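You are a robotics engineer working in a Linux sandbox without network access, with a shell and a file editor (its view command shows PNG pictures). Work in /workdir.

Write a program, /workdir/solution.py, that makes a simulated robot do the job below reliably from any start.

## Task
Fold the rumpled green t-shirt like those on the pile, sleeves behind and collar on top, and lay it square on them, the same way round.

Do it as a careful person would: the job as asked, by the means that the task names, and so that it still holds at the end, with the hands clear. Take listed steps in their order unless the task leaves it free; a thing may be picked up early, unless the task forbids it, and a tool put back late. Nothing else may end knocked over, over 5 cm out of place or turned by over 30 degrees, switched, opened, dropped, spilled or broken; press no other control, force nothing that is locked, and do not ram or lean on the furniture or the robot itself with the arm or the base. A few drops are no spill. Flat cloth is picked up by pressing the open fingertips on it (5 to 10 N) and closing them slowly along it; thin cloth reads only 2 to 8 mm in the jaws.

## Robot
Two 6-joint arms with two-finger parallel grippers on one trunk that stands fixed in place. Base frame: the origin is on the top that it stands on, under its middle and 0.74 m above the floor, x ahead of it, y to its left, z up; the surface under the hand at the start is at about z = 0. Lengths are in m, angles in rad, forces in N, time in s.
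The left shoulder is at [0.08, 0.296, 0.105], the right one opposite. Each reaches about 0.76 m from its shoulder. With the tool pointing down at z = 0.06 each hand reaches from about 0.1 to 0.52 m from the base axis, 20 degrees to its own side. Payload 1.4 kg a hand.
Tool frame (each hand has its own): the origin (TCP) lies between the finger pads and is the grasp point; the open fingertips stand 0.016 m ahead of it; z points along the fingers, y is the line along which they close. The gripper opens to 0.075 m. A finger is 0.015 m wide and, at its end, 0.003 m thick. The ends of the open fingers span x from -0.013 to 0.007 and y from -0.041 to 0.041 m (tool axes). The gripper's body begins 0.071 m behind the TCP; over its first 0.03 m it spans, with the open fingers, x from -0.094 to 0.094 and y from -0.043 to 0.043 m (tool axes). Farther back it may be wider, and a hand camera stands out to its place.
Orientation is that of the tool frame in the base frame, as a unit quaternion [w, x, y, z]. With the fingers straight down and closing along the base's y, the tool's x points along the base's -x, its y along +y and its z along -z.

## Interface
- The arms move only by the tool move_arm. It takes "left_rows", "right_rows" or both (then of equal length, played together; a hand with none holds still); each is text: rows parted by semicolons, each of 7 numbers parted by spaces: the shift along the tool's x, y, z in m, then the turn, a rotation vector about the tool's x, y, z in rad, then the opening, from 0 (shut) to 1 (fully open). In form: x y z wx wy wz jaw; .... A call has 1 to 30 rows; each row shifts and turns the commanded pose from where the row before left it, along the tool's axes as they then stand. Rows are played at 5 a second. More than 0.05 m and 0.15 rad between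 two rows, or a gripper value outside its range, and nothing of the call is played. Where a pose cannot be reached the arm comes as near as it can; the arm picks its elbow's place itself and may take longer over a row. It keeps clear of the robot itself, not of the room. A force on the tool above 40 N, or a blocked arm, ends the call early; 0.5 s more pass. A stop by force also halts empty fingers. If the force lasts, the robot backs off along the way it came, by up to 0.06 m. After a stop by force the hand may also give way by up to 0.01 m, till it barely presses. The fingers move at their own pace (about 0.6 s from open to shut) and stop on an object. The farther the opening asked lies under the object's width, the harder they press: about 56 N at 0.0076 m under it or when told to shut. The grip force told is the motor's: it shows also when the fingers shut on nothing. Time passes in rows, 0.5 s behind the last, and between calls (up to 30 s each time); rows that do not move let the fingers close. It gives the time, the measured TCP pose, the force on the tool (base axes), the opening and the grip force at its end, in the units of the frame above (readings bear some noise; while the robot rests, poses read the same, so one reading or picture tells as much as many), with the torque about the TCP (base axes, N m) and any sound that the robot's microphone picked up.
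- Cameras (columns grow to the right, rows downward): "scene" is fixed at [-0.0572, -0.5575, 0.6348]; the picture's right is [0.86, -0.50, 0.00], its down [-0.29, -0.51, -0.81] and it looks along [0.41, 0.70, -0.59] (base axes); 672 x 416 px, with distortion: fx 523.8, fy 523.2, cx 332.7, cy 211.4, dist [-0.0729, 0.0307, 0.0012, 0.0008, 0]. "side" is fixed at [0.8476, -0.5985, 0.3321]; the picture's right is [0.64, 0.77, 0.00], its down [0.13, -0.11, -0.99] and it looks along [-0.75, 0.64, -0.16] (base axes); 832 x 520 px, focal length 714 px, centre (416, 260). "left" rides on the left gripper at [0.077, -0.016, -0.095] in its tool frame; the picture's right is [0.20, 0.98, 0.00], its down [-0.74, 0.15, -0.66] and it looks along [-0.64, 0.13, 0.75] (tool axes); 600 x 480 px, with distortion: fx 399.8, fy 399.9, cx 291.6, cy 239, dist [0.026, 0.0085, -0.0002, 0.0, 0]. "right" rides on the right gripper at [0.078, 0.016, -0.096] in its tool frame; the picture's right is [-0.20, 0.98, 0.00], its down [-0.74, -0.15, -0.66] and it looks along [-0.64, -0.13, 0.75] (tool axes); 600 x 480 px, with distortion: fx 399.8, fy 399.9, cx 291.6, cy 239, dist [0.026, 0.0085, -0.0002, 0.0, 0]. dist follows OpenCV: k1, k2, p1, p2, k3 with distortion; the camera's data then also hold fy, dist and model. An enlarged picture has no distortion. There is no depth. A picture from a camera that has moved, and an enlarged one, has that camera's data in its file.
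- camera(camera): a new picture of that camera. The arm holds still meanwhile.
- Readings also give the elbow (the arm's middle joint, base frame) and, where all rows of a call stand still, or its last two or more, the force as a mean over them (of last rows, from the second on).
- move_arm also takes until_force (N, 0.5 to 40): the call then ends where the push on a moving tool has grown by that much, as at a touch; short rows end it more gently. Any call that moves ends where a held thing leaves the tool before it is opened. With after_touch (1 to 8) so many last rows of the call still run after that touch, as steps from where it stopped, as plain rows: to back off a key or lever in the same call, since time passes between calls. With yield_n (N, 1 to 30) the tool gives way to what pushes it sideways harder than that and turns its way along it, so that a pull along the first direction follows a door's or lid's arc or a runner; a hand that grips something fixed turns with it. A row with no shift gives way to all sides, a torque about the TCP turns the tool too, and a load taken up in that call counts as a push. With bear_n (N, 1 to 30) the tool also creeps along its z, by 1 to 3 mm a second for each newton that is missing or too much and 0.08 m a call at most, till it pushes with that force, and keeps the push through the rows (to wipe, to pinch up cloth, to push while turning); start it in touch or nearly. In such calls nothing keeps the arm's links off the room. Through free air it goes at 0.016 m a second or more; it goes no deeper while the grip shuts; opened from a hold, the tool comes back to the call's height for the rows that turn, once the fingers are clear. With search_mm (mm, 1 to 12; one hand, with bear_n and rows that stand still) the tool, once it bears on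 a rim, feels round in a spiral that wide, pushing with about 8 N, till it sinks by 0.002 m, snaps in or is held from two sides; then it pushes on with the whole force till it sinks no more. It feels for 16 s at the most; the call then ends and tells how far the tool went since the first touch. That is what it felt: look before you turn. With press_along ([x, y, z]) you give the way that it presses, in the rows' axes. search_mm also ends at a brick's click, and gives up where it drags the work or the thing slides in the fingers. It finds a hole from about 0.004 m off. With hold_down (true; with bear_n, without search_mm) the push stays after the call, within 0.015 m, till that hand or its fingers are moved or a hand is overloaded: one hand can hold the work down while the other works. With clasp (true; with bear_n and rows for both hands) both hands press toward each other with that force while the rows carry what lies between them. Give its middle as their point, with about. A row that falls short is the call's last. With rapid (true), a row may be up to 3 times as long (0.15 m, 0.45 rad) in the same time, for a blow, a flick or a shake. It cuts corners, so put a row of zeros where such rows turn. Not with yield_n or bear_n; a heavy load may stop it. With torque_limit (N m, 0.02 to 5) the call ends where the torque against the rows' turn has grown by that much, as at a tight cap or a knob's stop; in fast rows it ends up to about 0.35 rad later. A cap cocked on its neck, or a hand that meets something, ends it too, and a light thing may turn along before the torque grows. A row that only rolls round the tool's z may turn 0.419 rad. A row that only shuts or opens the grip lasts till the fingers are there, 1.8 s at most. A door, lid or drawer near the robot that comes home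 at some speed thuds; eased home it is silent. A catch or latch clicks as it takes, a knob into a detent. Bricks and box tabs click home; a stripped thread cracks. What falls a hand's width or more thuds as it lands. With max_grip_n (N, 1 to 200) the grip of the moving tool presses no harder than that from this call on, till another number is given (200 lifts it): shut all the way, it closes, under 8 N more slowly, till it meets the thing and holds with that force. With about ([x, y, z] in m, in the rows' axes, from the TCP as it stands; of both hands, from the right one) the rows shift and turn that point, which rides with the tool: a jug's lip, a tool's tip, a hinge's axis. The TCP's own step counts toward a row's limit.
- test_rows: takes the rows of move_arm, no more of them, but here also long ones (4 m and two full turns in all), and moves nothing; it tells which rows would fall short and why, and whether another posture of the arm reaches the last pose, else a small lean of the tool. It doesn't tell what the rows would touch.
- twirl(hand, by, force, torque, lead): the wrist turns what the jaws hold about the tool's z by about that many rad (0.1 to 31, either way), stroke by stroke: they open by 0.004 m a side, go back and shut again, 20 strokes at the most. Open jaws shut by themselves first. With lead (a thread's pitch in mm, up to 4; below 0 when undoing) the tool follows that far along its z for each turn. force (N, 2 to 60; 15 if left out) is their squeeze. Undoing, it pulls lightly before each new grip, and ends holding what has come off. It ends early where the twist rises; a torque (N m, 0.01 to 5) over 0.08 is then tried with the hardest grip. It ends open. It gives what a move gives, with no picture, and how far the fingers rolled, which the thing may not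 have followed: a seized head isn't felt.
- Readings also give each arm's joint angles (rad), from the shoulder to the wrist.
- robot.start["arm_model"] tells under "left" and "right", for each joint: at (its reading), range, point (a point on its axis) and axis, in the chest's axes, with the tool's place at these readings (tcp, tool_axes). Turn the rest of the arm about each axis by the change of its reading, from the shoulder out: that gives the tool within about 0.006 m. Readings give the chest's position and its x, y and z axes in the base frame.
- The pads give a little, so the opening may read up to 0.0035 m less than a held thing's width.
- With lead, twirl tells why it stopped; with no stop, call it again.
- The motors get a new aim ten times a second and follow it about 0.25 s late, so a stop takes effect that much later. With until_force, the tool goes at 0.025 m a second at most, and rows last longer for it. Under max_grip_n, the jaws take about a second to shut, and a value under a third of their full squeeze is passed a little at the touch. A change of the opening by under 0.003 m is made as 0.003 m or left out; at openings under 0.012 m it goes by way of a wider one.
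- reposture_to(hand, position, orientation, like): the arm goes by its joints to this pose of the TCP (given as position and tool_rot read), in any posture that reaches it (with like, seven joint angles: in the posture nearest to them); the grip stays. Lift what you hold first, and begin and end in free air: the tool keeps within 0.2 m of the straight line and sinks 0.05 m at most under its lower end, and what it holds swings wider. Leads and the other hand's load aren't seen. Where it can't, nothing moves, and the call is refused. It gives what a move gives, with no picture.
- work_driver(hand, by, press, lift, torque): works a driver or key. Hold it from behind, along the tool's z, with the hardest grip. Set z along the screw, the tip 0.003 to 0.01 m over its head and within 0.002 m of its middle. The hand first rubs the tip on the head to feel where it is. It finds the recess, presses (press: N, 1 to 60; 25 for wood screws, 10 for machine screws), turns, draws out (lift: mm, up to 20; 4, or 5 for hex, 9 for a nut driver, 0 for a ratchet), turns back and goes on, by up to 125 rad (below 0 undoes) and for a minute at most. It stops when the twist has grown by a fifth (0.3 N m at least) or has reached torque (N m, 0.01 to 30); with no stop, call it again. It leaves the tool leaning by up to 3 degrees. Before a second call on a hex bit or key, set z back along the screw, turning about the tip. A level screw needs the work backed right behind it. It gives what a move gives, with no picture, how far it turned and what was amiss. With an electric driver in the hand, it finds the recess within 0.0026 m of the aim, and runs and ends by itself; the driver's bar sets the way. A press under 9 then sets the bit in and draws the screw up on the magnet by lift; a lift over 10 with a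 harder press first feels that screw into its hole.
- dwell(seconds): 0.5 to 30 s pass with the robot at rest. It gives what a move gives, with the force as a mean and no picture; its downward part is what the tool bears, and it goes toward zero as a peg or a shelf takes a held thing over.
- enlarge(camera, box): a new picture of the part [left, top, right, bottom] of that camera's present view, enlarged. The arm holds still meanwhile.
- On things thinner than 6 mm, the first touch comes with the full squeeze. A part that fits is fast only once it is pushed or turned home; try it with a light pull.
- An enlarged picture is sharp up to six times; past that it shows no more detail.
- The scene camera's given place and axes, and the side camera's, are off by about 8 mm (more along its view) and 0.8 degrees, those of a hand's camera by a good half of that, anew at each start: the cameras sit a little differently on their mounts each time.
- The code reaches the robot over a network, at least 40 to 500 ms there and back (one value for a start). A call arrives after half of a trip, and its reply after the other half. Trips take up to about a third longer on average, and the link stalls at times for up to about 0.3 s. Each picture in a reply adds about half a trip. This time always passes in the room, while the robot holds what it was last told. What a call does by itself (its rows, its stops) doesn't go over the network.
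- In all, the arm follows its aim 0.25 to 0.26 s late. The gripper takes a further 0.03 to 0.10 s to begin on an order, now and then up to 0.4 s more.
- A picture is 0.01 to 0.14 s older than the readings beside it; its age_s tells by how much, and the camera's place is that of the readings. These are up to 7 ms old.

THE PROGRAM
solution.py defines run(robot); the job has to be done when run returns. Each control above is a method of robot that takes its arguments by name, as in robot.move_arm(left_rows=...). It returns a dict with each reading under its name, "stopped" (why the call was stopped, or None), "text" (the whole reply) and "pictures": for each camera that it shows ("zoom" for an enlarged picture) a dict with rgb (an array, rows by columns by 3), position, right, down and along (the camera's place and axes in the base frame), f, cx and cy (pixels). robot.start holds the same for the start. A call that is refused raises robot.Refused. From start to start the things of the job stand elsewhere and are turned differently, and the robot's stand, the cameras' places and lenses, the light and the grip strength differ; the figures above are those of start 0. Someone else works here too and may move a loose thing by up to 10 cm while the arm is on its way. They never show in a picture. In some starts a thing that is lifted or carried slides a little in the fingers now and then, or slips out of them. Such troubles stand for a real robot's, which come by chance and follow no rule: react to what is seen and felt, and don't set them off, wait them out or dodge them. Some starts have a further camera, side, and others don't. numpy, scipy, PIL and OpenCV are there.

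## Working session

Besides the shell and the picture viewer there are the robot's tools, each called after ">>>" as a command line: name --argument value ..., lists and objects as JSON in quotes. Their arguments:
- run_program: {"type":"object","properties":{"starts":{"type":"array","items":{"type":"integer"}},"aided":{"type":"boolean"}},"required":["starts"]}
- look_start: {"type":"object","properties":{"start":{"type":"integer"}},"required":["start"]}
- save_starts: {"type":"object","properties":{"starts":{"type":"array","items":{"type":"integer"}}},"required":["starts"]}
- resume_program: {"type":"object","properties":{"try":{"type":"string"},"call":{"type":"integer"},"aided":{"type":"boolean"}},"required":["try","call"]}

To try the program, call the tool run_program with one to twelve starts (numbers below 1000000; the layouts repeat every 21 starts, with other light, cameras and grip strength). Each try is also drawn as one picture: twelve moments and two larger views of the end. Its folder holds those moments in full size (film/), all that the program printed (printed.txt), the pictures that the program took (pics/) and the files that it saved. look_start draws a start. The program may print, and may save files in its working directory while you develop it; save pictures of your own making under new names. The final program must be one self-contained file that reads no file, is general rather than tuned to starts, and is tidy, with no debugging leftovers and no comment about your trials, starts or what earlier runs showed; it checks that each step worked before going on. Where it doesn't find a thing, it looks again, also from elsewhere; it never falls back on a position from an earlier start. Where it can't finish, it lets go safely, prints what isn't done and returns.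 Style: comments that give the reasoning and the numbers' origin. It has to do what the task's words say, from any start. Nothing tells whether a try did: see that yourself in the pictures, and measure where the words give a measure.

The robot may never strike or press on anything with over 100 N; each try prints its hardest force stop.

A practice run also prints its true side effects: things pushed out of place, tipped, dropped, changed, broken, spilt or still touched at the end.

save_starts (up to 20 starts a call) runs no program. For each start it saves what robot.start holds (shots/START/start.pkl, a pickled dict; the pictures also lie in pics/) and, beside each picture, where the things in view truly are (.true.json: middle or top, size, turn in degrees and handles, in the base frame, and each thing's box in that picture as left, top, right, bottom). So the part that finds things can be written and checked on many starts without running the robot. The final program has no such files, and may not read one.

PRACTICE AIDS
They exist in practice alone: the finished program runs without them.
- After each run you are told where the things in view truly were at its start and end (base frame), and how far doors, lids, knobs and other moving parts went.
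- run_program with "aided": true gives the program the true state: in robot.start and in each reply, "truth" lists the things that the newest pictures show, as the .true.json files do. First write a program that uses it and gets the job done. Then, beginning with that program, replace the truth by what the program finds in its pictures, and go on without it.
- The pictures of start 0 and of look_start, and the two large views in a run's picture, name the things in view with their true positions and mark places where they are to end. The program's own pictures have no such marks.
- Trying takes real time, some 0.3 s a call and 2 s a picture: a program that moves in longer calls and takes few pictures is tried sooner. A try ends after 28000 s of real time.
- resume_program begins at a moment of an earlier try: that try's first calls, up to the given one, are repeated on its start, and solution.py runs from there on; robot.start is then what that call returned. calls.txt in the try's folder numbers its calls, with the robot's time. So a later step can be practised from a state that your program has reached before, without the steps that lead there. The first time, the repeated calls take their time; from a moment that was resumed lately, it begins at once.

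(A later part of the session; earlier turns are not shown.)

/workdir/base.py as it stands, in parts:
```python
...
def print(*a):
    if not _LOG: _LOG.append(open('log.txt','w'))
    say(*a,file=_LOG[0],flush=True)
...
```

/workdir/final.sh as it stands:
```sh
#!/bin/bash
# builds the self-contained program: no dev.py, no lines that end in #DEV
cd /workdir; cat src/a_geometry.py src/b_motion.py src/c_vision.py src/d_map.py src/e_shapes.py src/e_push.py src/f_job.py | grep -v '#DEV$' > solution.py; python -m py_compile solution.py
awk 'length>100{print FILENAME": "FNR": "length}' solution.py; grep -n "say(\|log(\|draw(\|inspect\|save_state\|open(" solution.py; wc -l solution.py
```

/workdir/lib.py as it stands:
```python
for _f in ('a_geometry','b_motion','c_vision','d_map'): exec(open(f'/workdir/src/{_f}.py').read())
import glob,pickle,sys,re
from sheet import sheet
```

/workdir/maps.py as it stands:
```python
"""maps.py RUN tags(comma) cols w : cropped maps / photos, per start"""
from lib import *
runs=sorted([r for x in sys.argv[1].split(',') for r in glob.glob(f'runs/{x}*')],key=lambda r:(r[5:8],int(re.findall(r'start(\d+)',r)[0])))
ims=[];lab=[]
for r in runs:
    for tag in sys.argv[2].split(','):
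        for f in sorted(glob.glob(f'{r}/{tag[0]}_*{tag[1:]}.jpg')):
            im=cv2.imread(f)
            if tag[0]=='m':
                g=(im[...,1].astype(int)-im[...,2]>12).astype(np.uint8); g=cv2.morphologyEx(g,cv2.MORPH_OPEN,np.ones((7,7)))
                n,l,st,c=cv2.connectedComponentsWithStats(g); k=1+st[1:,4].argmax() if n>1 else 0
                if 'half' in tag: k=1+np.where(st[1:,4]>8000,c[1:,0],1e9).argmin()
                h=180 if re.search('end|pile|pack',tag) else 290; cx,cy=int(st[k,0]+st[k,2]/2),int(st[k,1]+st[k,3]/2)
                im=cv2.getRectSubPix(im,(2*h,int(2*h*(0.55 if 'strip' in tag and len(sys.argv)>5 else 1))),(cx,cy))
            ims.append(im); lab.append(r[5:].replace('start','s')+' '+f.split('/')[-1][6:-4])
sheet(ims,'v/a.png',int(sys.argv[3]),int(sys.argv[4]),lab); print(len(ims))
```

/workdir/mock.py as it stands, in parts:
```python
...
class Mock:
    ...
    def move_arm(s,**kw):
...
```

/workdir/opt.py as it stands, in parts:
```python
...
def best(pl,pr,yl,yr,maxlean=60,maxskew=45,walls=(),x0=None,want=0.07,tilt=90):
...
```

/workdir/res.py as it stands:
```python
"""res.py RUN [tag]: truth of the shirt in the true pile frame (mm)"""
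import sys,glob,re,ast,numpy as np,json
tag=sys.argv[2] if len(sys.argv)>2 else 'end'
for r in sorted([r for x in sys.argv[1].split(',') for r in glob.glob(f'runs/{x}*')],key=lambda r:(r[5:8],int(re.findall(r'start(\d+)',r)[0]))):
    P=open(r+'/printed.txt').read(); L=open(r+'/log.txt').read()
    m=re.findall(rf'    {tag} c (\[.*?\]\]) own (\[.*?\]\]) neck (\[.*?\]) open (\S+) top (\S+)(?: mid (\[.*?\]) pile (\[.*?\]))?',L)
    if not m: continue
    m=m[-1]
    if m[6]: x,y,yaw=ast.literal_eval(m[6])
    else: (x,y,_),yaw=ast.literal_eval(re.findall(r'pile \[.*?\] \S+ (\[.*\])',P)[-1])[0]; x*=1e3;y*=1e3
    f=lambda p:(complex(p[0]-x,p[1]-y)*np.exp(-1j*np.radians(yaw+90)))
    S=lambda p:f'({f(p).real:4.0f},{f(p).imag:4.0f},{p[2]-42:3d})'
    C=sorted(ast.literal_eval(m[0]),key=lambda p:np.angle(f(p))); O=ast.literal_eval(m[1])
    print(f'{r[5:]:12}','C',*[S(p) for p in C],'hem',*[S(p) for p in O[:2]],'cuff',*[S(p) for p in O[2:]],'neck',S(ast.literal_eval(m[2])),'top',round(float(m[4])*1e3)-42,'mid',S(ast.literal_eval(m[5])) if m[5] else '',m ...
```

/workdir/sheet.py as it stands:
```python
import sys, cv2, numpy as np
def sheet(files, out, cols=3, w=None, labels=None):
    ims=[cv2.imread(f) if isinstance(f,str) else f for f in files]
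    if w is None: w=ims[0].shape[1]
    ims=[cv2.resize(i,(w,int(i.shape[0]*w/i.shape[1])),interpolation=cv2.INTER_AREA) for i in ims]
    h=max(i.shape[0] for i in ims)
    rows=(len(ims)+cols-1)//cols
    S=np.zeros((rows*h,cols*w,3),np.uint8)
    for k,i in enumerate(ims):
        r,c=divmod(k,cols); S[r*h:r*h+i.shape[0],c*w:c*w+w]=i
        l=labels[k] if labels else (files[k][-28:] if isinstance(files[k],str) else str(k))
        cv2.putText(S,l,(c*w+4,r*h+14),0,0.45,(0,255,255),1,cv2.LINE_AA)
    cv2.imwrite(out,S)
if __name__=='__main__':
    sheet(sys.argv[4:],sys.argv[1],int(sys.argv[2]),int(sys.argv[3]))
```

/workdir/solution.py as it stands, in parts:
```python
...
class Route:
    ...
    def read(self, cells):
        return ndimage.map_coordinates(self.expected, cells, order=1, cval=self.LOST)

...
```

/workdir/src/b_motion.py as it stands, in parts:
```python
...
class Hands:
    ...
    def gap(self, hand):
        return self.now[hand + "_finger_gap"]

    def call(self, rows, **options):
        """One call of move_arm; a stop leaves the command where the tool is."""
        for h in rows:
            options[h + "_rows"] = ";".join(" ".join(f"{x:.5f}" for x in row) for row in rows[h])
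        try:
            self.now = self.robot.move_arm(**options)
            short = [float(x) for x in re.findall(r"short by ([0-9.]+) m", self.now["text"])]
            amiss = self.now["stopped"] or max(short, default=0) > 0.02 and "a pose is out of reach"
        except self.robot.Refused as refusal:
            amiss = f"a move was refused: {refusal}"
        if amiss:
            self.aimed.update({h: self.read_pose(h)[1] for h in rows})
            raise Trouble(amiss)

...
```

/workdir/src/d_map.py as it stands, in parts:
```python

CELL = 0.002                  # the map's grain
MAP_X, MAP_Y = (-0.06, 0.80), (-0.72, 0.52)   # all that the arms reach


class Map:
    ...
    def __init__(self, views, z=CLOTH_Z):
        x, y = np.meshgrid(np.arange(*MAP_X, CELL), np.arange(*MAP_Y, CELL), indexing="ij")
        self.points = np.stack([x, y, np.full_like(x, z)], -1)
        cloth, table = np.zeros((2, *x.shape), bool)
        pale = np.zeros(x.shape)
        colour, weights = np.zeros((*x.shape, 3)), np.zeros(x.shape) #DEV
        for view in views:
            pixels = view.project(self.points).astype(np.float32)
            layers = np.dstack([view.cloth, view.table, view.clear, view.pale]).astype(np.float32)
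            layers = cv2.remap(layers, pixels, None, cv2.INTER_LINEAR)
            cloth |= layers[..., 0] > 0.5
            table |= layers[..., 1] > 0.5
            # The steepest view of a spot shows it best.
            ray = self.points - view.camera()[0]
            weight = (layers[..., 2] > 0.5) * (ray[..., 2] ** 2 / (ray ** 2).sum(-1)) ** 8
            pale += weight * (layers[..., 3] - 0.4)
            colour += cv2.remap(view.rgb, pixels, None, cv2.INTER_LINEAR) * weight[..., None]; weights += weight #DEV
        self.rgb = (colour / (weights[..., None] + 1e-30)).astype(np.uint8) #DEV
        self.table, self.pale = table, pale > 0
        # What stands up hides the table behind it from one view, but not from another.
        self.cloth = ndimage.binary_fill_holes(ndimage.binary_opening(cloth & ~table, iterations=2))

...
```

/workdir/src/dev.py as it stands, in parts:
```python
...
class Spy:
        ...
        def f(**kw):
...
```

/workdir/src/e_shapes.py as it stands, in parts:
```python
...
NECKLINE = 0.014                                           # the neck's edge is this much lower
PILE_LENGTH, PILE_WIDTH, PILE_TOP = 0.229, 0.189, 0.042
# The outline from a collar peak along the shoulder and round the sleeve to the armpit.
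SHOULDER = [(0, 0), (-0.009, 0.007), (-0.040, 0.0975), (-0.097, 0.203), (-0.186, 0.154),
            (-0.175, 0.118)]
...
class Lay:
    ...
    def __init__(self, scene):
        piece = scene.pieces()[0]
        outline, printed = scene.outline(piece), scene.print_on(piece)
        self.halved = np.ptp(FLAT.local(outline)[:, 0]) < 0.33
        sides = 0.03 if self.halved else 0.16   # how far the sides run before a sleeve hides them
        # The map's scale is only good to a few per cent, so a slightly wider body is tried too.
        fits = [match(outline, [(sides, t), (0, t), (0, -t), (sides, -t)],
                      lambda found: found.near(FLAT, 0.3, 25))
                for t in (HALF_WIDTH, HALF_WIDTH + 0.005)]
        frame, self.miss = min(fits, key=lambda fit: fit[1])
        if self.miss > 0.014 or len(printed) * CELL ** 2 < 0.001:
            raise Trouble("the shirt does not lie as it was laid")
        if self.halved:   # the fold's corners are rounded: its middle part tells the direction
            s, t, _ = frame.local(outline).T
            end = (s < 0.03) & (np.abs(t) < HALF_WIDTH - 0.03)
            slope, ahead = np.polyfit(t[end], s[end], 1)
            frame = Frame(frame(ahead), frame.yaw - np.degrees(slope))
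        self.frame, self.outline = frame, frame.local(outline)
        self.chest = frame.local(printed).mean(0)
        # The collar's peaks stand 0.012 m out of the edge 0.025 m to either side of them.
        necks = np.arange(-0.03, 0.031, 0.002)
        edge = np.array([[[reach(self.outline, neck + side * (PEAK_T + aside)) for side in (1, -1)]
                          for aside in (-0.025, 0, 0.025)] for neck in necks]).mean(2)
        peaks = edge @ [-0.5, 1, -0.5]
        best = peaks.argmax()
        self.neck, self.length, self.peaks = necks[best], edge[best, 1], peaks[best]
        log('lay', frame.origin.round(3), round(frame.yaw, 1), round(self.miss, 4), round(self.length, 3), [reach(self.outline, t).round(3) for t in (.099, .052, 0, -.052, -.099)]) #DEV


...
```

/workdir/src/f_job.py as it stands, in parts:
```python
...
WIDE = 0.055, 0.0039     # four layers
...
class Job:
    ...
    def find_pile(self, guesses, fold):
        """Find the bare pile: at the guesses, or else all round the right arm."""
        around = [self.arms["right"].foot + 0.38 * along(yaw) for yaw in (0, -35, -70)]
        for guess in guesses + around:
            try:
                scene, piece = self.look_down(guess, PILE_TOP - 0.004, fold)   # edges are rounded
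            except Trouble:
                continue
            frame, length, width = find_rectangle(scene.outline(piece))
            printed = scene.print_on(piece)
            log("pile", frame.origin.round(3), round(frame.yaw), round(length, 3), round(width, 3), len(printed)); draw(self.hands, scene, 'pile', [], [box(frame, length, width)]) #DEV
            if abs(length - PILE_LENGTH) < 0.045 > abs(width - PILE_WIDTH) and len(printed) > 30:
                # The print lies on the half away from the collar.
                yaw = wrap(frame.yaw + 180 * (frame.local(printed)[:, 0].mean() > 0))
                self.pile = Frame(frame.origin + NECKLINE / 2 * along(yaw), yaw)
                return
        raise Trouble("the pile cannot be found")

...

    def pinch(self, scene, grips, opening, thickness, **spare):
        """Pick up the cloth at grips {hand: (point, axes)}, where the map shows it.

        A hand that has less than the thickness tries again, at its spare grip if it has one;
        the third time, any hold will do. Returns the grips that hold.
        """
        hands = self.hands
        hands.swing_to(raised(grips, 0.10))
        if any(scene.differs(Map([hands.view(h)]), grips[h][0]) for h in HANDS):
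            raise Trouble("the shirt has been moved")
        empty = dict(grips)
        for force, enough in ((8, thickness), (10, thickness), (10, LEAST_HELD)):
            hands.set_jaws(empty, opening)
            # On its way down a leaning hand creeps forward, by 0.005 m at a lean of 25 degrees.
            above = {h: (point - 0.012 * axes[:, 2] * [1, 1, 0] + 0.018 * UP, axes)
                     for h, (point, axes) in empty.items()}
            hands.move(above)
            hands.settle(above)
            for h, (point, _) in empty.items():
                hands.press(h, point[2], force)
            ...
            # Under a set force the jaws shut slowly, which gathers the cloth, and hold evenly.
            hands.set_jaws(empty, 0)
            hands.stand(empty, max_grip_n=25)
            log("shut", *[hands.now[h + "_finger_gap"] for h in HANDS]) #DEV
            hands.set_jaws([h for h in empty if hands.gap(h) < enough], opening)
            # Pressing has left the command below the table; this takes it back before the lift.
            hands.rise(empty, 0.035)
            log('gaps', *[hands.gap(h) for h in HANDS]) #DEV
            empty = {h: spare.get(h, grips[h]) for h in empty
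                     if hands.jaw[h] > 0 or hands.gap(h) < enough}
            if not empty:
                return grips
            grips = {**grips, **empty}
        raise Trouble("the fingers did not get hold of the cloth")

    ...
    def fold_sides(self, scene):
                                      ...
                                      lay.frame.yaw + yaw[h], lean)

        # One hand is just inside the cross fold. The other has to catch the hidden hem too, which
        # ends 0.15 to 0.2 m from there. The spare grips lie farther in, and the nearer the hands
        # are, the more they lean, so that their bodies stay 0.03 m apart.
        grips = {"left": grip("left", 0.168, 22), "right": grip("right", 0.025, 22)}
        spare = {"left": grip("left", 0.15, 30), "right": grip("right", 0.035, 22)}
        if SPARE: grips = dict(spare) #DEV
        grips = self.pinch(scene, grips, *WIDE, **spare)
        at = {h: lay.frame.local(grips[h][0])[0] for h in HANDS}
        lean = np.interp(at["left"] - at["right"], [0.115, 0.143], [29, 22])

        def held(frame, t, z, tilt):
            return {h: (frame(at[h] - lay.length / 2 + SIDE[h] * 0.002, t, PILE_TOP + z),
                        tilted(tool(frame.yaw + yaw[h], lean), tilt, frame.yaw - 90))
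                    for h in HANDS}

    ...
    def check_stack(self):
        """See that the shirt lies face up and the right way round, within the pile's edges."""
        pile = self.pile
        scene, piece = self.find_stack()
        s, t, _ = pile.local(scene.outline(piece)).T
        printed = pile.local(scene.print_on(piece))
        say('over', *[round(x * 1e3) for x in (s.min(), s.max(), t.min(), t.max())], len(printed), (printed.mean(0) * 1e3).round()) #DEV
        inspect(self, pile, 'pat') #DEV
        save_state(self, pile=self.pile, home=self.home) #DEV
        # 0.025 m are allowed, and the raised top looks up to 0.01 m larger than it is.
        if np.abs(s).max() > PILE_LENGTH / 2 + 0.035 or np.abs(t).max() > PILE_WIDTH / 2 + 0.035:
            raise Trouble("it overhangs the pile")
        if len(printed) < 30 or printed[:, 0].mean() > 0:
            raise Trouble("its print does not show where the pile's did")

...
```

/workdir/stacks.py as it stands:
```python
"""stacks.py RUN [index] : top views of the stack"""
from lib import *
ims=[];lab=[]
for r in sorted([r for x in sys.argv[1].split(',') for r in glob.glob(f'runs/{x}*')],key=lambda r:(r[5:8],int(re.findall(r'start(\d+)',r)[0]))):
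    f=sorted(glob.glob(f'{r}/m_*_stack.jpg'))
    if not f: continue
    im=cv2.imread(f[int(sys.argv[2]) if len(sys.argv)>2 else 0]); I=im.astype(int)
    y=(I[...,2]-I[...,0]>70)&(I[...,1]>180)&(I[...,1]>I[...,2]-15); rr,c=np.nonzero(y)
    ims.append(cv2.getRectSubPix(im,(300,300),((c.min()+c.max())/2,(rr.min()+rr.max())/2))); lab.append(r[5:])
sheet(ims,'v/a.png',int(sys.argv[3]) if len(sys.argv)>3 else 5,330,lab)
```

View /workdir/v/a.png

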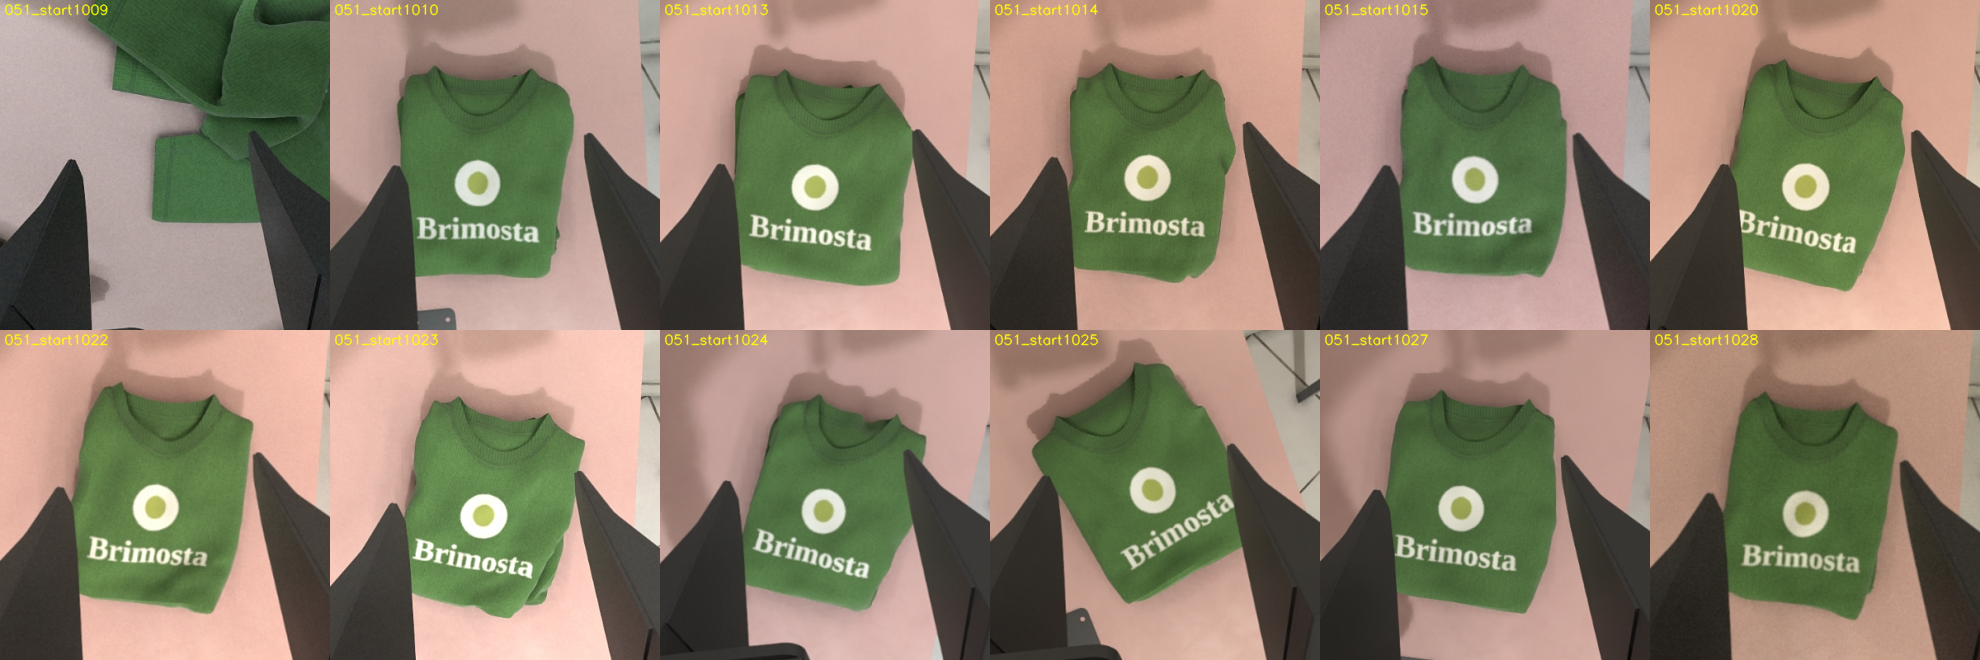

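>>> run_program --starts '[2032,2026,2053,2020,2023,1009,2012,2067]' --aided true

```text
start 2032: the program ran to its end; ended at 456 s after 227 calls; force stops 0; side effects: none; picture: runs/056_start2032/film.png
truly, at the start (base frame, m): green t-shirt middle [0.282, 0.003, 0.009], its own corners (two of the hem, then the upper outer ends) [[0.173, 0.17, 0.002], [0.138, -0.067, 0.002], [0.227, -0.199, 0.002], [0.444, 0.174, 0.003]], the middle of its top edge [0.425, -0.092, 0.002], 64% lying open; folded green t-shirt middle [0.298, -0.417, 0.031], turned -89.0 degrees; folded green t-shirt middle [0.309, -0.424, 0.01], turned -91.0 degrees
truly, at the end (base frame, m): green t-shirt middle [0.309, -0.432, 0.055], its own corners (two of the hem, then the upper outer ends) [[0.384, -0.412, 0.043], [0.395, -0.439, 0.043], [0.346, -0.476, 0.043], [0.328, -0.448, 0.06]], the middle of its top edge [0.426, -0.438, 0.042], 29% lying open; folded green t-shirt middle [0.309, -0.431, 0.031], turned -90.0 degrees; folded green t-shirt middle [0.32, -0.43, 0.01], turned -91.0 degrees
flat 0.0015 0.424 [0.279 0.007 0.003]
half 0.0046 0.223 -0.024 0.0057
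over -111 117 -98 105 1079 [-35.   8.  50.]

start 2026: the program ran to its end; ended at 456 s after 227 calls; force stops 0; side effects: none; picture: runs/056_start2026/film.png
truly, at the start (base frame, m): green t-shirt middle [0.291, 0.029, 0.009], its own corners (two of the hem, then the upper outer ends) [[0.136, 0.155, 0.002], [0.176, -0.082, 0.002], [0.302, -0.179, 0.002], [0.392, 0.242, 0.003]], the middle of its top edge [0.457, -0.016, 0.002], 64% lying open; folded green t-shirt middle [0.298, -0.417, 0.031], turned -89.0 degrees; folded green t-shirt middle [0.309, -0.424, 0.01], turned -91.0 degrees
truly, at the end (base frame, m): green t-shirt middle [0.285, -0.431, 0.054], its own corners (two of the hem, then the upper outer ends) [[0.375, -0.42, 0.043], [0.371, -0.438, 0.043], [0.321, -0.403, 0.043], [0.316, -0.48, 0.053]], the middle of its top edge [0.397, -0.438, 0.043], 26% lying open; folded green t-shirt middle [0.293, -0.43, 0.031], turned -91.0 degrees; folded green t-shirt middle [0.304, -0.429, 0.01], turned -91.0 degrees
flat 0.0024 0.419 [ 0.277 -0.002  0.003]
half 0.0042 0.233 0.0 0.0113
over -123 111 -88 96 1197 [-43.   3.  50.]

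start 2053: the program ran to its end; ended at 421 s after 227 calls; force stops 0; side effects: none; picture: runs/056_start2053/film.png
truly, at the start (base frame, m): green t-shirt middle [0.282, 0.003, 0.009], its own corners (two of the hem, then the upper outer ends) [[0.173, 0.17, 0.002], [0.138, -0.067, 0.002], [0.227, -0.199, 0.002], [0.444, 0.174, 0.003]], the middle of its top edge [0.425, -0.092, 0.002], 64% lying open; folded green t-shirt middle [0.298, -0.417, 0.031], turned -89.0 degrees; folded green t-shirt middle [0.309, -0.424, 0.01], turned -91.0 degrees
truly, at the end (base frame, m): green t-shirt middle [0.286, -0.428, 0.053], its own corners (two of the hem, then the upper outer ends) [[0.376, -0.43, 0.043], [0.361, -0.452, 0.043], [0.297, -0.398, 0.042], [0.321, -0.464, 0.053]], the middle of its top edge [0.405, -0.42, 0.043], 29% lying open; folded green t-shirt middle [0.298, -0.426, 0.031], turned -88.0 degrees; folded green t-shirt middle [0.31, -0.423, 0.01], turned -89.0 degrees
flat 0.0013 0.413 [ 0.278 -0.01   0.003]
half 0.0051 0.232 -0.002 0.0124
over -122 115 -93 102 1063 [-40.  11.  50.]

start 2020: the program ran to its end; ended at 350 s after 171 calls; force stops 0; side effects: none; picture: runs/056_start2020/film.png
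truly, at the start (base frame, m): green t-shirt middle [0.243, 0.03, 0.009], its own corners (two of the hem, then the upper outer ends) [[0.047, 0.069, 0.002], [0.193, -0.122, 0.002], [0.349, -0.15, 0.002], [0.233, 0.265, 0.003]], the middle of its top edge [0.41, 0.068, 0.002], 63% lying open; folded green t-shirt middle [0.541, -0.331, 0.031], turned -44.0 degrees; folded green t-shirt middle [0.554, -0.329, 0.01], turned -46.0 degrees
truly, at the end (base frame, m): green t-shirt middle [0.522, -0.338, 0.053], its own corners (two of the hem, then the upper outer ends) [[0.573, -0.29, 0.047], [0.565, -0.309, 0.047], [0.525, -0.303, 0.042], [0.565, -0.351, 0.052]], the middle of its top edge [0.626, -0.27, 0.043], 30% lying open; folded green t-shirt middle [0.534, -0.329, 0.031], turned -55.0 degrees; folded green t-shirt middle [0.547, -0.324, 0.01], turned -55.0 degrees
flat 0.0019 0.429 [ 0.281 -0.006  0.003]
half 0.006 0.238 0.006 0.0102
over -134 114 -95 103 1094 [-36.   5.  50.]

start 2023: the program ran to its end; ended at 342 s after 159 calls; force stops 0; side effects: none; picture: runs/056_start2023/film.png
truly, at the start (base frame, m): green t-shirt middle [0.238, 0.024, 0.009], its own corners (two of the hem, then the upper outer ends) [[0.043, 0.065, 0.002], [0.187, -0.127, 0.002], [0.343, -0.156, 0.002], [0.231, 0.26, 0.003]], the middle of its top edge [0.407, 0.06, 0.002], 64% lying open; folded green t-shirt middle [0.506, -0.296, 0.031], turned -44.0 degrees; folded green t-shirt middle [0.519, -0.294, 0.01], turned -46.0 degrees
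truly, at the end (base frame, m): green t-shirt middle [0.505, -0.301, 0.053], its own corners (two of the hem, then the upper outer ends) [[0.566, -0.24, 0.043], [0.577, -0.269, 0.044], [0.486, -0.262, 0.043], [0.547, -0.309, 0.052]], the middle of its top edge [0.602, -0.23, 0.043], 28% lying open; folded green t-shirt middle [0.515, -0.289, 0.031], turned -51.0 degrees; folded green t-shirt middle [0.525, -0.283, 0.01], turned -51.0 degrees
flat 0.0014 0.429 [ 0.281 -0.011  0.003]
half 0.0058 0.235 0.0 0.0106
over -126 109 -97 99 1220 [-46.  -3.  50.]

start 1009: the program ran to its end; ended at 367 s after 172 calls; force stops 0; side effects: none; picture: runs/056_start1009/film.png
truly, at the start (base frame, m): green t-shirt middle [0.238, 0.058, 0.009], its own corners (two of the hem, then the upper outer ends) [[0.043, 0.021, 0.002], [0.248, -0.102, 0.002], [0.404, -0.069, 0.002], [0.142, 0.273, 0.003]], the middle of its top edge [0.38, 0.155, 0.002], 63% lying open; folded green t-shirt middle [0.506, -0.296, 0.031], turned -44.0 degrees; folded green t-shirt middle [0.519, -0.294, 0.01], turned -46.0 degrees
truly, at the end (base frame, m): green t-shirt middle [0.511, -0.297, 0.055], its own corners (two of the hem, then the upper outer ends) [[0.577, -0.237, 0.044], [0.552, -0.232, 0.043], [0.534, -0.284, 0.043], [0.555, -0.318, 0.053]], the middle of its top edge [0.596, -0.23, 0.044], 25% lying open; folded green t-shirt middle [0.513, -0.29, 0.031], turned -49.0 degrees; folded green t-shirt middle [0.52, -0.282, 0.01], turned -49.0 degrees
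flat 0.0029 0.415 [0.28  0.003 0.003]
half 0.0056 0.227 0.002 0.0107
over -119 108 -95 95 1080 [-40.  12.  50.]

start 2012: the program ran to its end; ended at 421 s after 233 calls; force stops 0; side effects: none; picture: runs/056_start2012/film.png
truly, at the start (base frame, m): green t-shirt middle [0.279, -0.172, 0.009], its own corners (two of the hem, then the upper outer ends) [[0.107, -0.072, 0.002], [0.182, -0.3, 0.002], [0.322, -0.377, 0.002], [0.347, 0.054, 0.003]], the middle of its top edge [0.45, -0.191, 0.002], 64% lying open; folded green t-shirt middle [0.198, -0.517, 0.031], turned -89.0 degrees
truly, at the end (base frame, m): green t-shirt middle [0.194, -0.515, 0.054], its own corners (two of the hem, then the upper outer ends) [[0.278, -0.487, 0.043], [0.272, -0.509, 0.043], [0.209, -0.487, 0.043], [0.221, -0.547, 0.061]], the middle of its top edge [0.306, -0.497, 0.043], 27% lying open; folded green t-shirt middle [0.204, -0.516, 0.031], turned -80.0 degrees; folded green t-shirt middle [0.213, -0.513, 0.01], turned -79.0 degrees
flat 0.0021 0.417 [ 0.274 -0.002  0.003]
half 0.0042 0.231 -0.004 0.0106
over -123 111 -91 101 1246 [-44.   8.  50.]

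start 2067: the program ran to its end; ended at 433 s after 242 calls; force stops 0; side effects: none; picture: runs/056_start2067/film.png
truly, at the start (base frame, m): green t-shirt middle [0.221, -0.092, 0.009], its own corners (two of the hem, then the upper outer ends) [[0.087, 0.056, 0.002], [0.09, -0.184, 0.002], [0.199, -0.3, 0.002], [0.354, 0.102, 0.003]], the middle of its top edge [0.378, -0.162, 0.002], 64% lying open; folded green t-shirt middle [0.198, -0.517, 0.031], turned -89.0 degrees; folded green t-shirt middle [0.209, -0.524, 0.01], turned -91.0 degrees
truly, at the end (base frame, m): green t-shirt middle [0.18, -0.539, 0.052], its own corners (two of the hem, then the upper outer ends) [[0.264, -0.511, 0.043], [0.239, -0.526, 0.043], [0.19, -0.522, 0.042], [0.213, -0.579, 0.052]], the middle of its top edge [0.297, -0.502, 0.043], 31% lying open; folded green t-shirt middle [0.193, -0.534, 0.031], turned -73.0 degrees; folded green t-shirt middle [0.202, -0.533, 0.01], turned -74.0 degrees
flat 0.0013 0.41 [ 0.279 -0.001  0.003]
half 0.0042 0.229 -0.006 0.0118
over -122 115 -101 102 1072 [-39.  17.  50.]
```

```bash
cd /workdir; python res.py 056 home; grep -h "^cast\|^differs" runs/056*/log.txt | awk '/^cast/{printf "%s %.3f %.2f; ",$2,$3,$4} /^differs/{if($2+$3>m)m=$2+$3} END{print "max differs",m}'; for d in runs/056_start*; do grep -h "^confirmed" $d/log.txt | tr -d '[]' | awk '{m=1;for(i=2;i<=NF;i++)if($i<m)m=$i; printf "%s ",m}'; grep -h "^gaps" $d/log.txt | tr '\n' '|'; echo; done; python stacks.py 056 0 4; cp v/a.png v/b.png; python maps.py 056_start2032,056_start2026 mspread,mhalve 4 330; python - <<'E'
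import cv2,numpy as np
a,b=cv2.imread('v/a.png'),cv2.imread('v/b.png'); w=max(a.shape[1],b.shape[1]); f=lambda x:np.pad(x,((0,0),(0,w-x.shape[1]),(0,0))); cv2.imwrite('v/a.png',np.vstack([f(b),f(a)]))
E
```

```text
056_start1009 C (-101, -50, 23) (  89, -83,  5) ( 102,  77,  5) (-100,  80, 15) hem (  83,  -2,  2) (  67,  18,  1) cuff (  20,  -9,  1) (  13, -49, 11) neck ( 102,  -9,  2) top 37 mid (  -6,  -4, 13) 0.25
056_start2012 C (-113, -62, 19) (  96, -86,  7) (  94,  90,  5) (-105,  84, 25) hem (  78,  16,  1) (  68,  -5,  1) cuff (  10,  28,  1) (  11, -33, 19) neck ( 104,   1,  1) top 34 mid ( -10,   3, 12) 0.27
056_start2020 C (-123, -85, 27) ( 103, -84,  2) ( 104,  84,  4) (-111,  80, 17) hem (  54,  10,  5) (  37,  -1,  5) cuff (   8,  26,  0) (  13, -36, 10) neck ( 109,  -4,  1) top 34 mid ( -15,  -0, 11) 0.3
056_start2023 C (-114, -84, 22) (  94,-100,  8) (  96,  79,  6) (-109,  77, 22) hem (  70,   6,  1) (  61, -23,  2) cuff (  -6,  39,  1) (  12, -36, 10) neck ( 105,  -9,  1) top 35 mid ( -15,  -3, 11) 0.28
056_start2026 C (-114, -70, 15) (  99, -91,  6) ( 100,  81,  7) (-109,  73, 23) hem (  82,  11,  1) (  78,  -7,  1) cuff (  28,  27,  1) (  24, -50, 11) neck ( 104,  -6,  1) top 33 mid (  -8,  -1, 12) 0.26
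056_start2032 C ( -96, -77, 12) ( 110, -89,  9) (  92,  89, 12) ( -97,  88,  6) hem (  75,  19,  1) (  86,  -8,  1) cuff (  37, -45,  1) (  19, -17, 18) neck ( 117,  -7,  0) top 38 mid (   0,  -1, 13) 0.29
056_start2053 C (-116, -72, 29) (  93, -96, 10) ( 105,  74, 17) (-105,  86, 19) hem (  78,  -7,  1) (  62, -28,  1) cuff (  -0,  28,  0) (  22, -39, 11) neck ( 107,   2,  1) top 36 mid ( -12,  -2, 11) 0.29
056_start2067 C (-117, -91, 18) (  90, -82, 12) ( 106,  90,  2) (-100,  97, 19) hem (  75,   1,  1) (  46,  -6,  1) cuff (   1,  12,  0) (   6, -49, 10) neck ( 109,   0,  1) top 32 mid ( -14,  -1, 10) 0.31
left -0.024 0.25; right 0.028 0.28; left 0.019 0.26; right -0.020 0.27; left -0.008 0.26; right -0.091 0.23; left -0.015 0.29; right -0.008 0.32; left -0.046 0.24; right -0.035 0.27; left -0.004 0.23; right -0.006 0.28; left -0.026 0.27; right -0.023 0.28; left -0.029 0.25; right -0.024 0.24; max differs 
0.83 gaps 0.0018 0.0021|gaps 0.0033 0.0033|gaps 0.0057 0.0045|
0.7 gaps 0.0032 0.0038|gaps 0.0032 0.0035|gaps 0.0061 0.0058|
0.82 gaps 0.0034 0.0021|gaps 0.0034 0.0038|gaps 0.0058 0.0062|
0.84 gaps 0.0035 0.002|gaps 0.0032 0.0038|gaps 0.0061 0.0052|
0.8 gaps 0.0029 0.0036|gaps 0.0031 0.0036|gaps 0.0061 0.0061|
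0.84 gaps 0.0021 0.0036|gaps 0.0036 0.0038|gaps 0.0059 0.006|
0.87 gaps 0.0032 0.0021|gaps 0.003 0.0036|gaps 0.0055 0.0057|
0.68 gaps 0.0034 0.0031|gaps 0.0032 0.0037|gaps 0.0058 0.0054|
4
```

View /workdir/v/a.png

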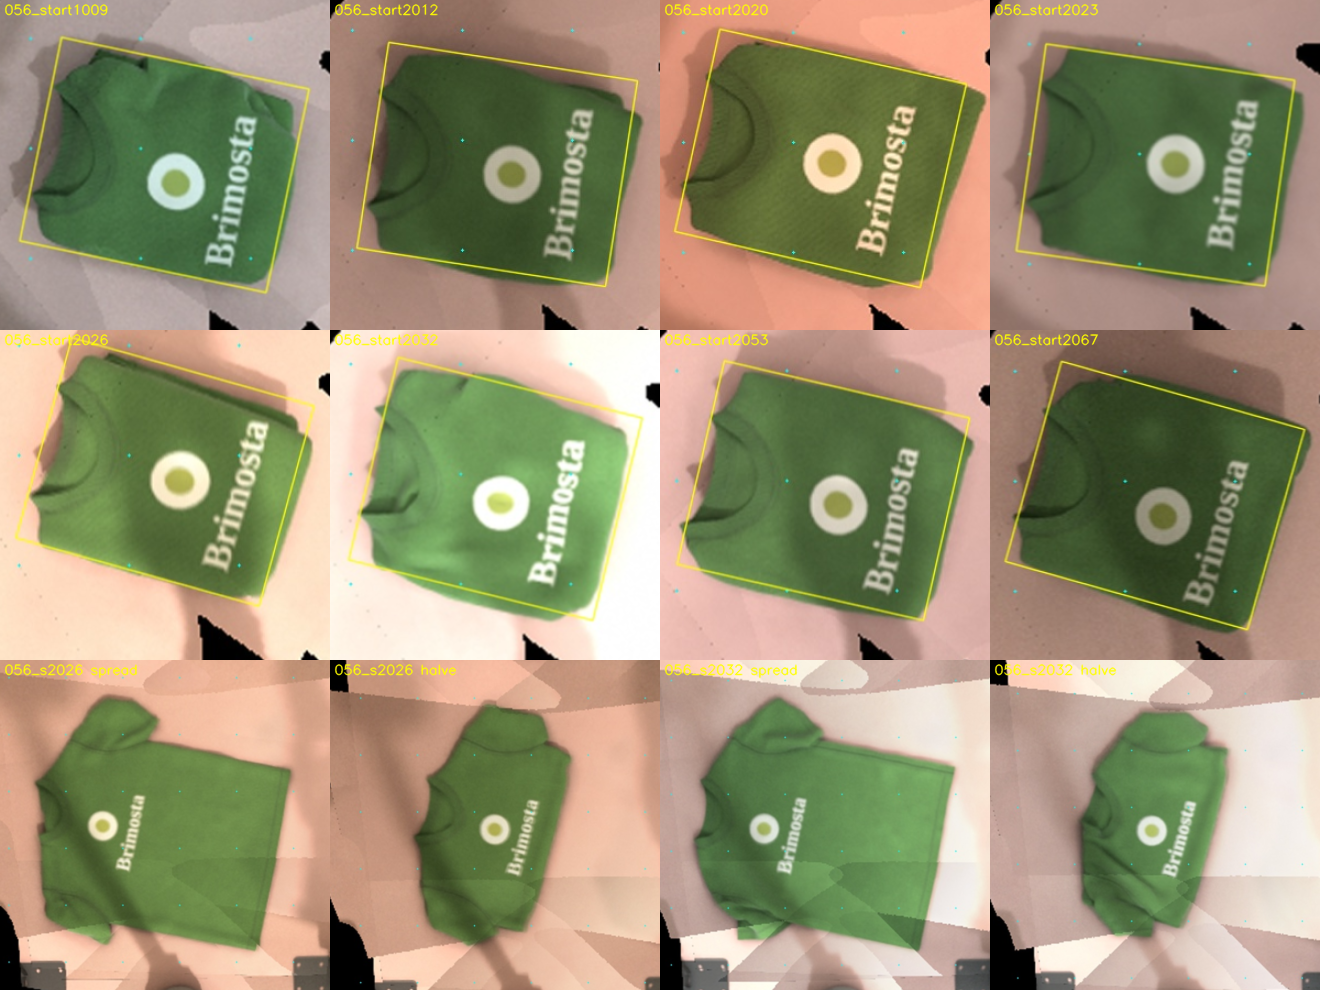

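```bash
cd /workdir && python - <<'E'
import cv2,glob,numpy as np
from sheet import sheet
ims=[];lab=[]
for r in ('050_start17','050_start18','050_start60','056_start2032','056_start1009','056_start2053'):
    f=glob.glob(f'runs/{r}/p_*patpic.jpg')[0]; im=cv2.imread(f); I=im.astype(int); g=(I[...,1]-I[...,2]>15); rr,cc=np.nonzero(g)
    ims.append(cv2.resize(cv2.getRectSubPix(im,(240,180),(float(np.median(cc)),float(np.median(rr)))),(600,450),interpolation=cv2.INTER_CUBIC)); lab.append(r)
sheet(ims,'v/a.png',3,520,lab)
E
```

```text
(no output)
```

View /workdir/v/a.png

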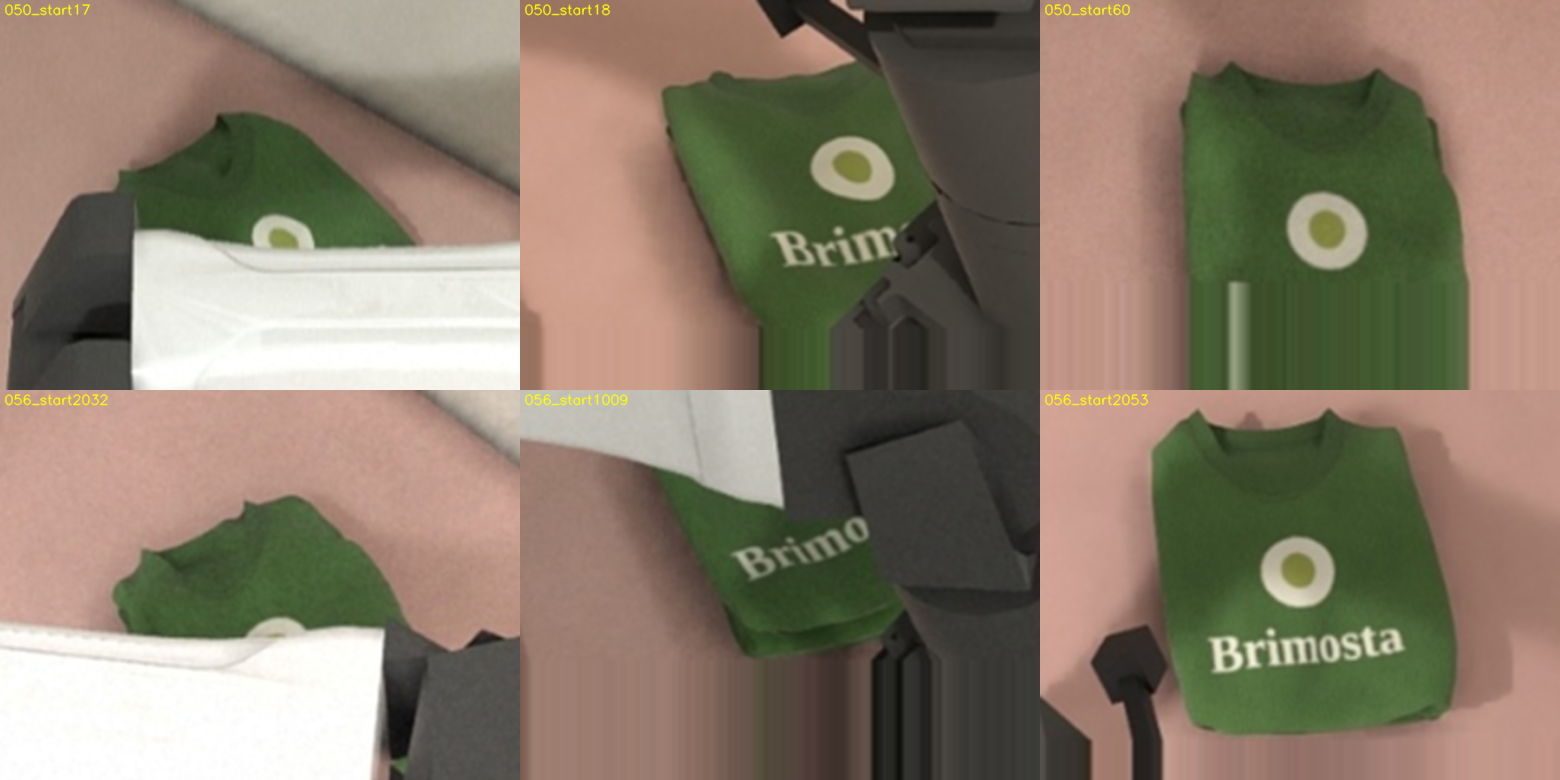

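```bash
cd /workdir && cp -r src keep/src_056 && python - <<'E'
def rep(a,b):
    global s
    assert s.count(a)==1,(a,s.count(a)); s=s.replace(a,b)
p='src/b_motion.py'; s=open(p).read()
rep('''            self.now = self.robot.move_arm(**options)
            short = [float(x) for x in re.findall(r"short by ([0-9.]+) m", self.now["text"])]
            amiss = self.now["stopped"] or max(short, default=0) > 0.02 and "a pose is out of reach"
''','''            self.now = self.robot.move_arm(**options)
            amiss = self.now["stopped"]
            if any(float(x) > 0.02 for x in re.findall(r"short by ([0-9.]+) m", self.now["text"])):
                amiss = amiss or "a pose is out of reach"
''')
open(p,'w').write(s)
p='src/d_map.py'; s=open(p).read()
rep('''

CELL = 0.002 ''','''

# ---------------------------------------------------------------- mapping

CELL = 0.002 ''')
rep("CELL = 0.002                  # the map's grain","CELL = 0.002                                  # the map's grain")
rep("# The steepest view of a spot shows it best.","# The steepest view of a spot shows best whether it is printed on.")
open(p,'w').write(s)
p='src/f_job.py'; s=open(p).read()
rep("if abs(length - PILE_LENGTH) < 0.045 > abs(width - PILE_WIDTH) and len(printed) > 30:",
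    "off_size = max(abs(length - PILE_LENGTH), abs(width - PILE_WIDTH))\n            if off_size < 0.045 and len(printed) > LEAST_PRINT:")
rep("if len(printed) < 30 or","if len(printed) < LEAST_PRINT or")
rep("def pinch(self, scene, grips, opening, thickness, **spare):","def pinch(self, scene, grips, opening, thickness, spare=None):")
rep("at its spare grip if it has one;","at its spare grip if there are any;")
rep('''        empty = dict(grips)
''','''        empty, spare = grips, spare or grips
''')
rep('''            empty = {h: spare.get(h, grips[h]) for h in empty
                     if hands.jaw[h] > 0 or hands.gap(h) < enough}
''','''            empty = {h: spare[h] for h in empty if hands.jaw[h] > 0 or hands.gap(h) < enough}
''')
rep("*WIDE, **spare)","*WIDE, spare)")
open(p,'w').write(s)
p='src/e_shapes.py'; s=open(p).read()
s=s.replace("len(printed) * CELL ** 2 < 0.001","len(printed) < LEAST_PRINT")
rep('''PILE_LENGTH, PILE_WIDTH, PILE_TOP = 0.229, 0.189, 0.042
''','''PILE_LENGTH, PILE_WIDTH, PILE_TOP = 0.229, 0.189, 0.042
LEAST_PRINT = 250                                          # cells: a fifth of the whole print
''')
open(p,'w').write(s)
E
grep -h "^pile" runs/056*/log.txt | awk '{print $NF}' | sort -n | head -3 | tr '\n' ' '; ./final.sh; python -m pyflakes solution.py 2>&1 | head; grep -n -i "trial\|earlier\|start [0-9]\|runs\b\|layout\|DEV" solution.py; grep -n -B3 -A3 "^# -----" solution.py | grep -v "^[0-9]*-[a-zA-Z# ]" | head -40
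```

```text
1113 1138 1168 1310 solution.py
python3.13: No module named pyflakes
585:    """Where a stretch of the outline runs most like the line through corners [(s, t), ...].
606:# The things' own measures. On the shirt, s runs toward the collar and t to the left of that.
1080:        # The jaws close along the shirt, so that what they gather runs along the fold.
31-
32-
33:# ---------------------------------------------------------------- geometry
34-
--
163-
164-
165:# ---------------------------------------------------------------- moving
166-
--
311-
312-
313:# ---------------------------------------------------------------- seeing
314-
--
601-
602-
603-
604:# ---------------------------------------------------------------- the shirt and its pile
605-
--
720-
721-
722:# ---------------------------------------------------------------- planning pushes
723-
--
842-
843-
844:# ---------------------------------------------------------------- the job
845-Traceback (most recent call last):
  File "<stdin>", line 15, in <module>
  File "<stdin>", line 3, in rep
AssertionError: ('\n\nCELL = 0.002 ', 0)
```

```bash
cd /workdir && python - <<'E'
def rep(a,b):
    global s
    assert s.count(a)==1,(a,s.count(a)); s=s.replace(a,b)
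p='src/d_map.py'; s=open(p).read()
rep("CELL = 0.002                  # the map's grain","\n# ---------------------------------------------------------------- mapping\n\nCELL = 0.002                                  # the map's grain")
rep("# The steepest view of a spot shows it best.","# The steepest view of a spot shows best whether it is printed on.")
open(p,'w').write(s)
p='src/f_job.py'; s=open(p).read()
rep("if abs(length - PILE_LENGTH) < 0.045 > abs(width - PILE_WIDTH) and len(printed) > 30:",
    "off_size = max(abs(length - PILE_LENGTH), abs(width - PILE_WIDTH))\n            if off_size < 0.045 and len(printed) > LEAST_PRINT:")
rep("if len(printed) < 30 or","if len(printed) < LEAST_PRINT or")
rep("def pinch(self, scene, grips, opening, thickness, **spare):","def pinch(self, scene, grips, opening, thickness, spare=None):")
rep("at its spare grip if it has one;","at its spare grip if there are any;")
rep('''        empty = dict(grips)
''','''        empty, spare = grips, spare or grips
''')
rep('''            empty = {h: spare.get(h, grips[h]) for h in empty
                     if hands.jaw[h] > 0 or hands.gap(h) < enough}
''','''            empty = {h: spare[h] for h in empty if hands.jaw[h] > 0 or hands.gap(h) < enough}
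''')
rep("*WIDE, **spare)","*WIDE, spare)")
open(p,'w').write(s)
p='src/e_shapes.py'; s=open(p).read()
s=s.replace("len(printed) * CELL ** 2 < 0.001","len(printed) < LEAST_PRINT")
rep('''PILE_LENGTH, PILE_WIDTH, PILE_TOP = 0.229, 0.189, 0.042
''','''PILE_LENGTH, PILE_WIDTH, PILE_TOP = 0.229, 0.189, 0.042
LEAST_PRINT = 250                                          # map cells: a fifth of the print
''')
open(p,'w').write(s)
s=open('final.sh').read()
rep("> solution.py; python -m py_compile","| python -c \"import re,sys; print(re.sub(r'\\n{4,}', '\\n\\n\\n', sys.stdin.read()), end='')\" > solution.py; python -m py_compile")
open('final.sh','w').write(s)
E
./final.sh; grep -n -B3 "^# -----" solution.py | cut -c1-80 | awk 'NR%5==1||NR%5==4'; python - <<'E'
import ast,re
src=open('/workdir/solution.py').read(); t=ast.parse(src)
names=[n.name for n in ast.walk(t) if isinstance(n,(ast.FunctionDef,ast.ClassDef))]+[x.id for n in t.body if isinstance(n,ast.Assign) for tg in n.targets for x in ast.walk(tg) if isinstance(x,ast.Name)]
print('unused',[n for n in names if len(re.findall(r'\b'+n+r'\b',src))<2])
attrs={n.attr for n in ast.walk(t) if isinstance(n,ast.Attribute) and isinstance(n.ctx,ast.Store)}
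print('unread',[a for a in attrs if not any(isinstance(n,ast.Attribute) and n.attr==a and isinstance(n.ctx,ast.Load) for n in ast.walk(t))])
import builtins
defined={n.id for n in ast.walk(t) if isinstance(n,ast.Name) and isinstance(n.ctx,ast.Store)}|set(names)|{a.arg for a in ast.walk(t) if isinstance(a,ast.arg)}|set(dir(builtins))|{(a.asname or a.name) for n in ast.walk(t) if isinstance(n,(ast.Import,ast.ImportFrom)) for a in n.names}|{h.name for h in ast.walk(t) if isinstance(h,ast.ExceptHandler)}
print('undefined',{n.id for n in ast.walk(t) if isinstance(n,ast.Name)}-defined)
E
cp solution.py keep/final_057.py
```

```text
1312 solution.py
30-    """A step did not work out."""
33:# ---------------------------------------------------------------- geometry
162-        return q
165:# ---------------------------------------------------------------- moving
310-        return View(self.arms[hand], *self.picture(hand))
313:# ---------------------------------------------------------------- seeing
495-    return np.array([c.mean() if len(c) else 0.0 for c in confirmed])
498:# ---------------------------------------------------------------- mapping
602-    return None, np.inf
605:# ---------------------------------------------------------------- the shirt
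721-    return frame, ahead + behind, left + right
724:# ---------------------------------------------------------------- planning 
843-        return best
846:# ---------------------------------------------------------------- the job
unused ['__call__']
unread []
undefined set()
```

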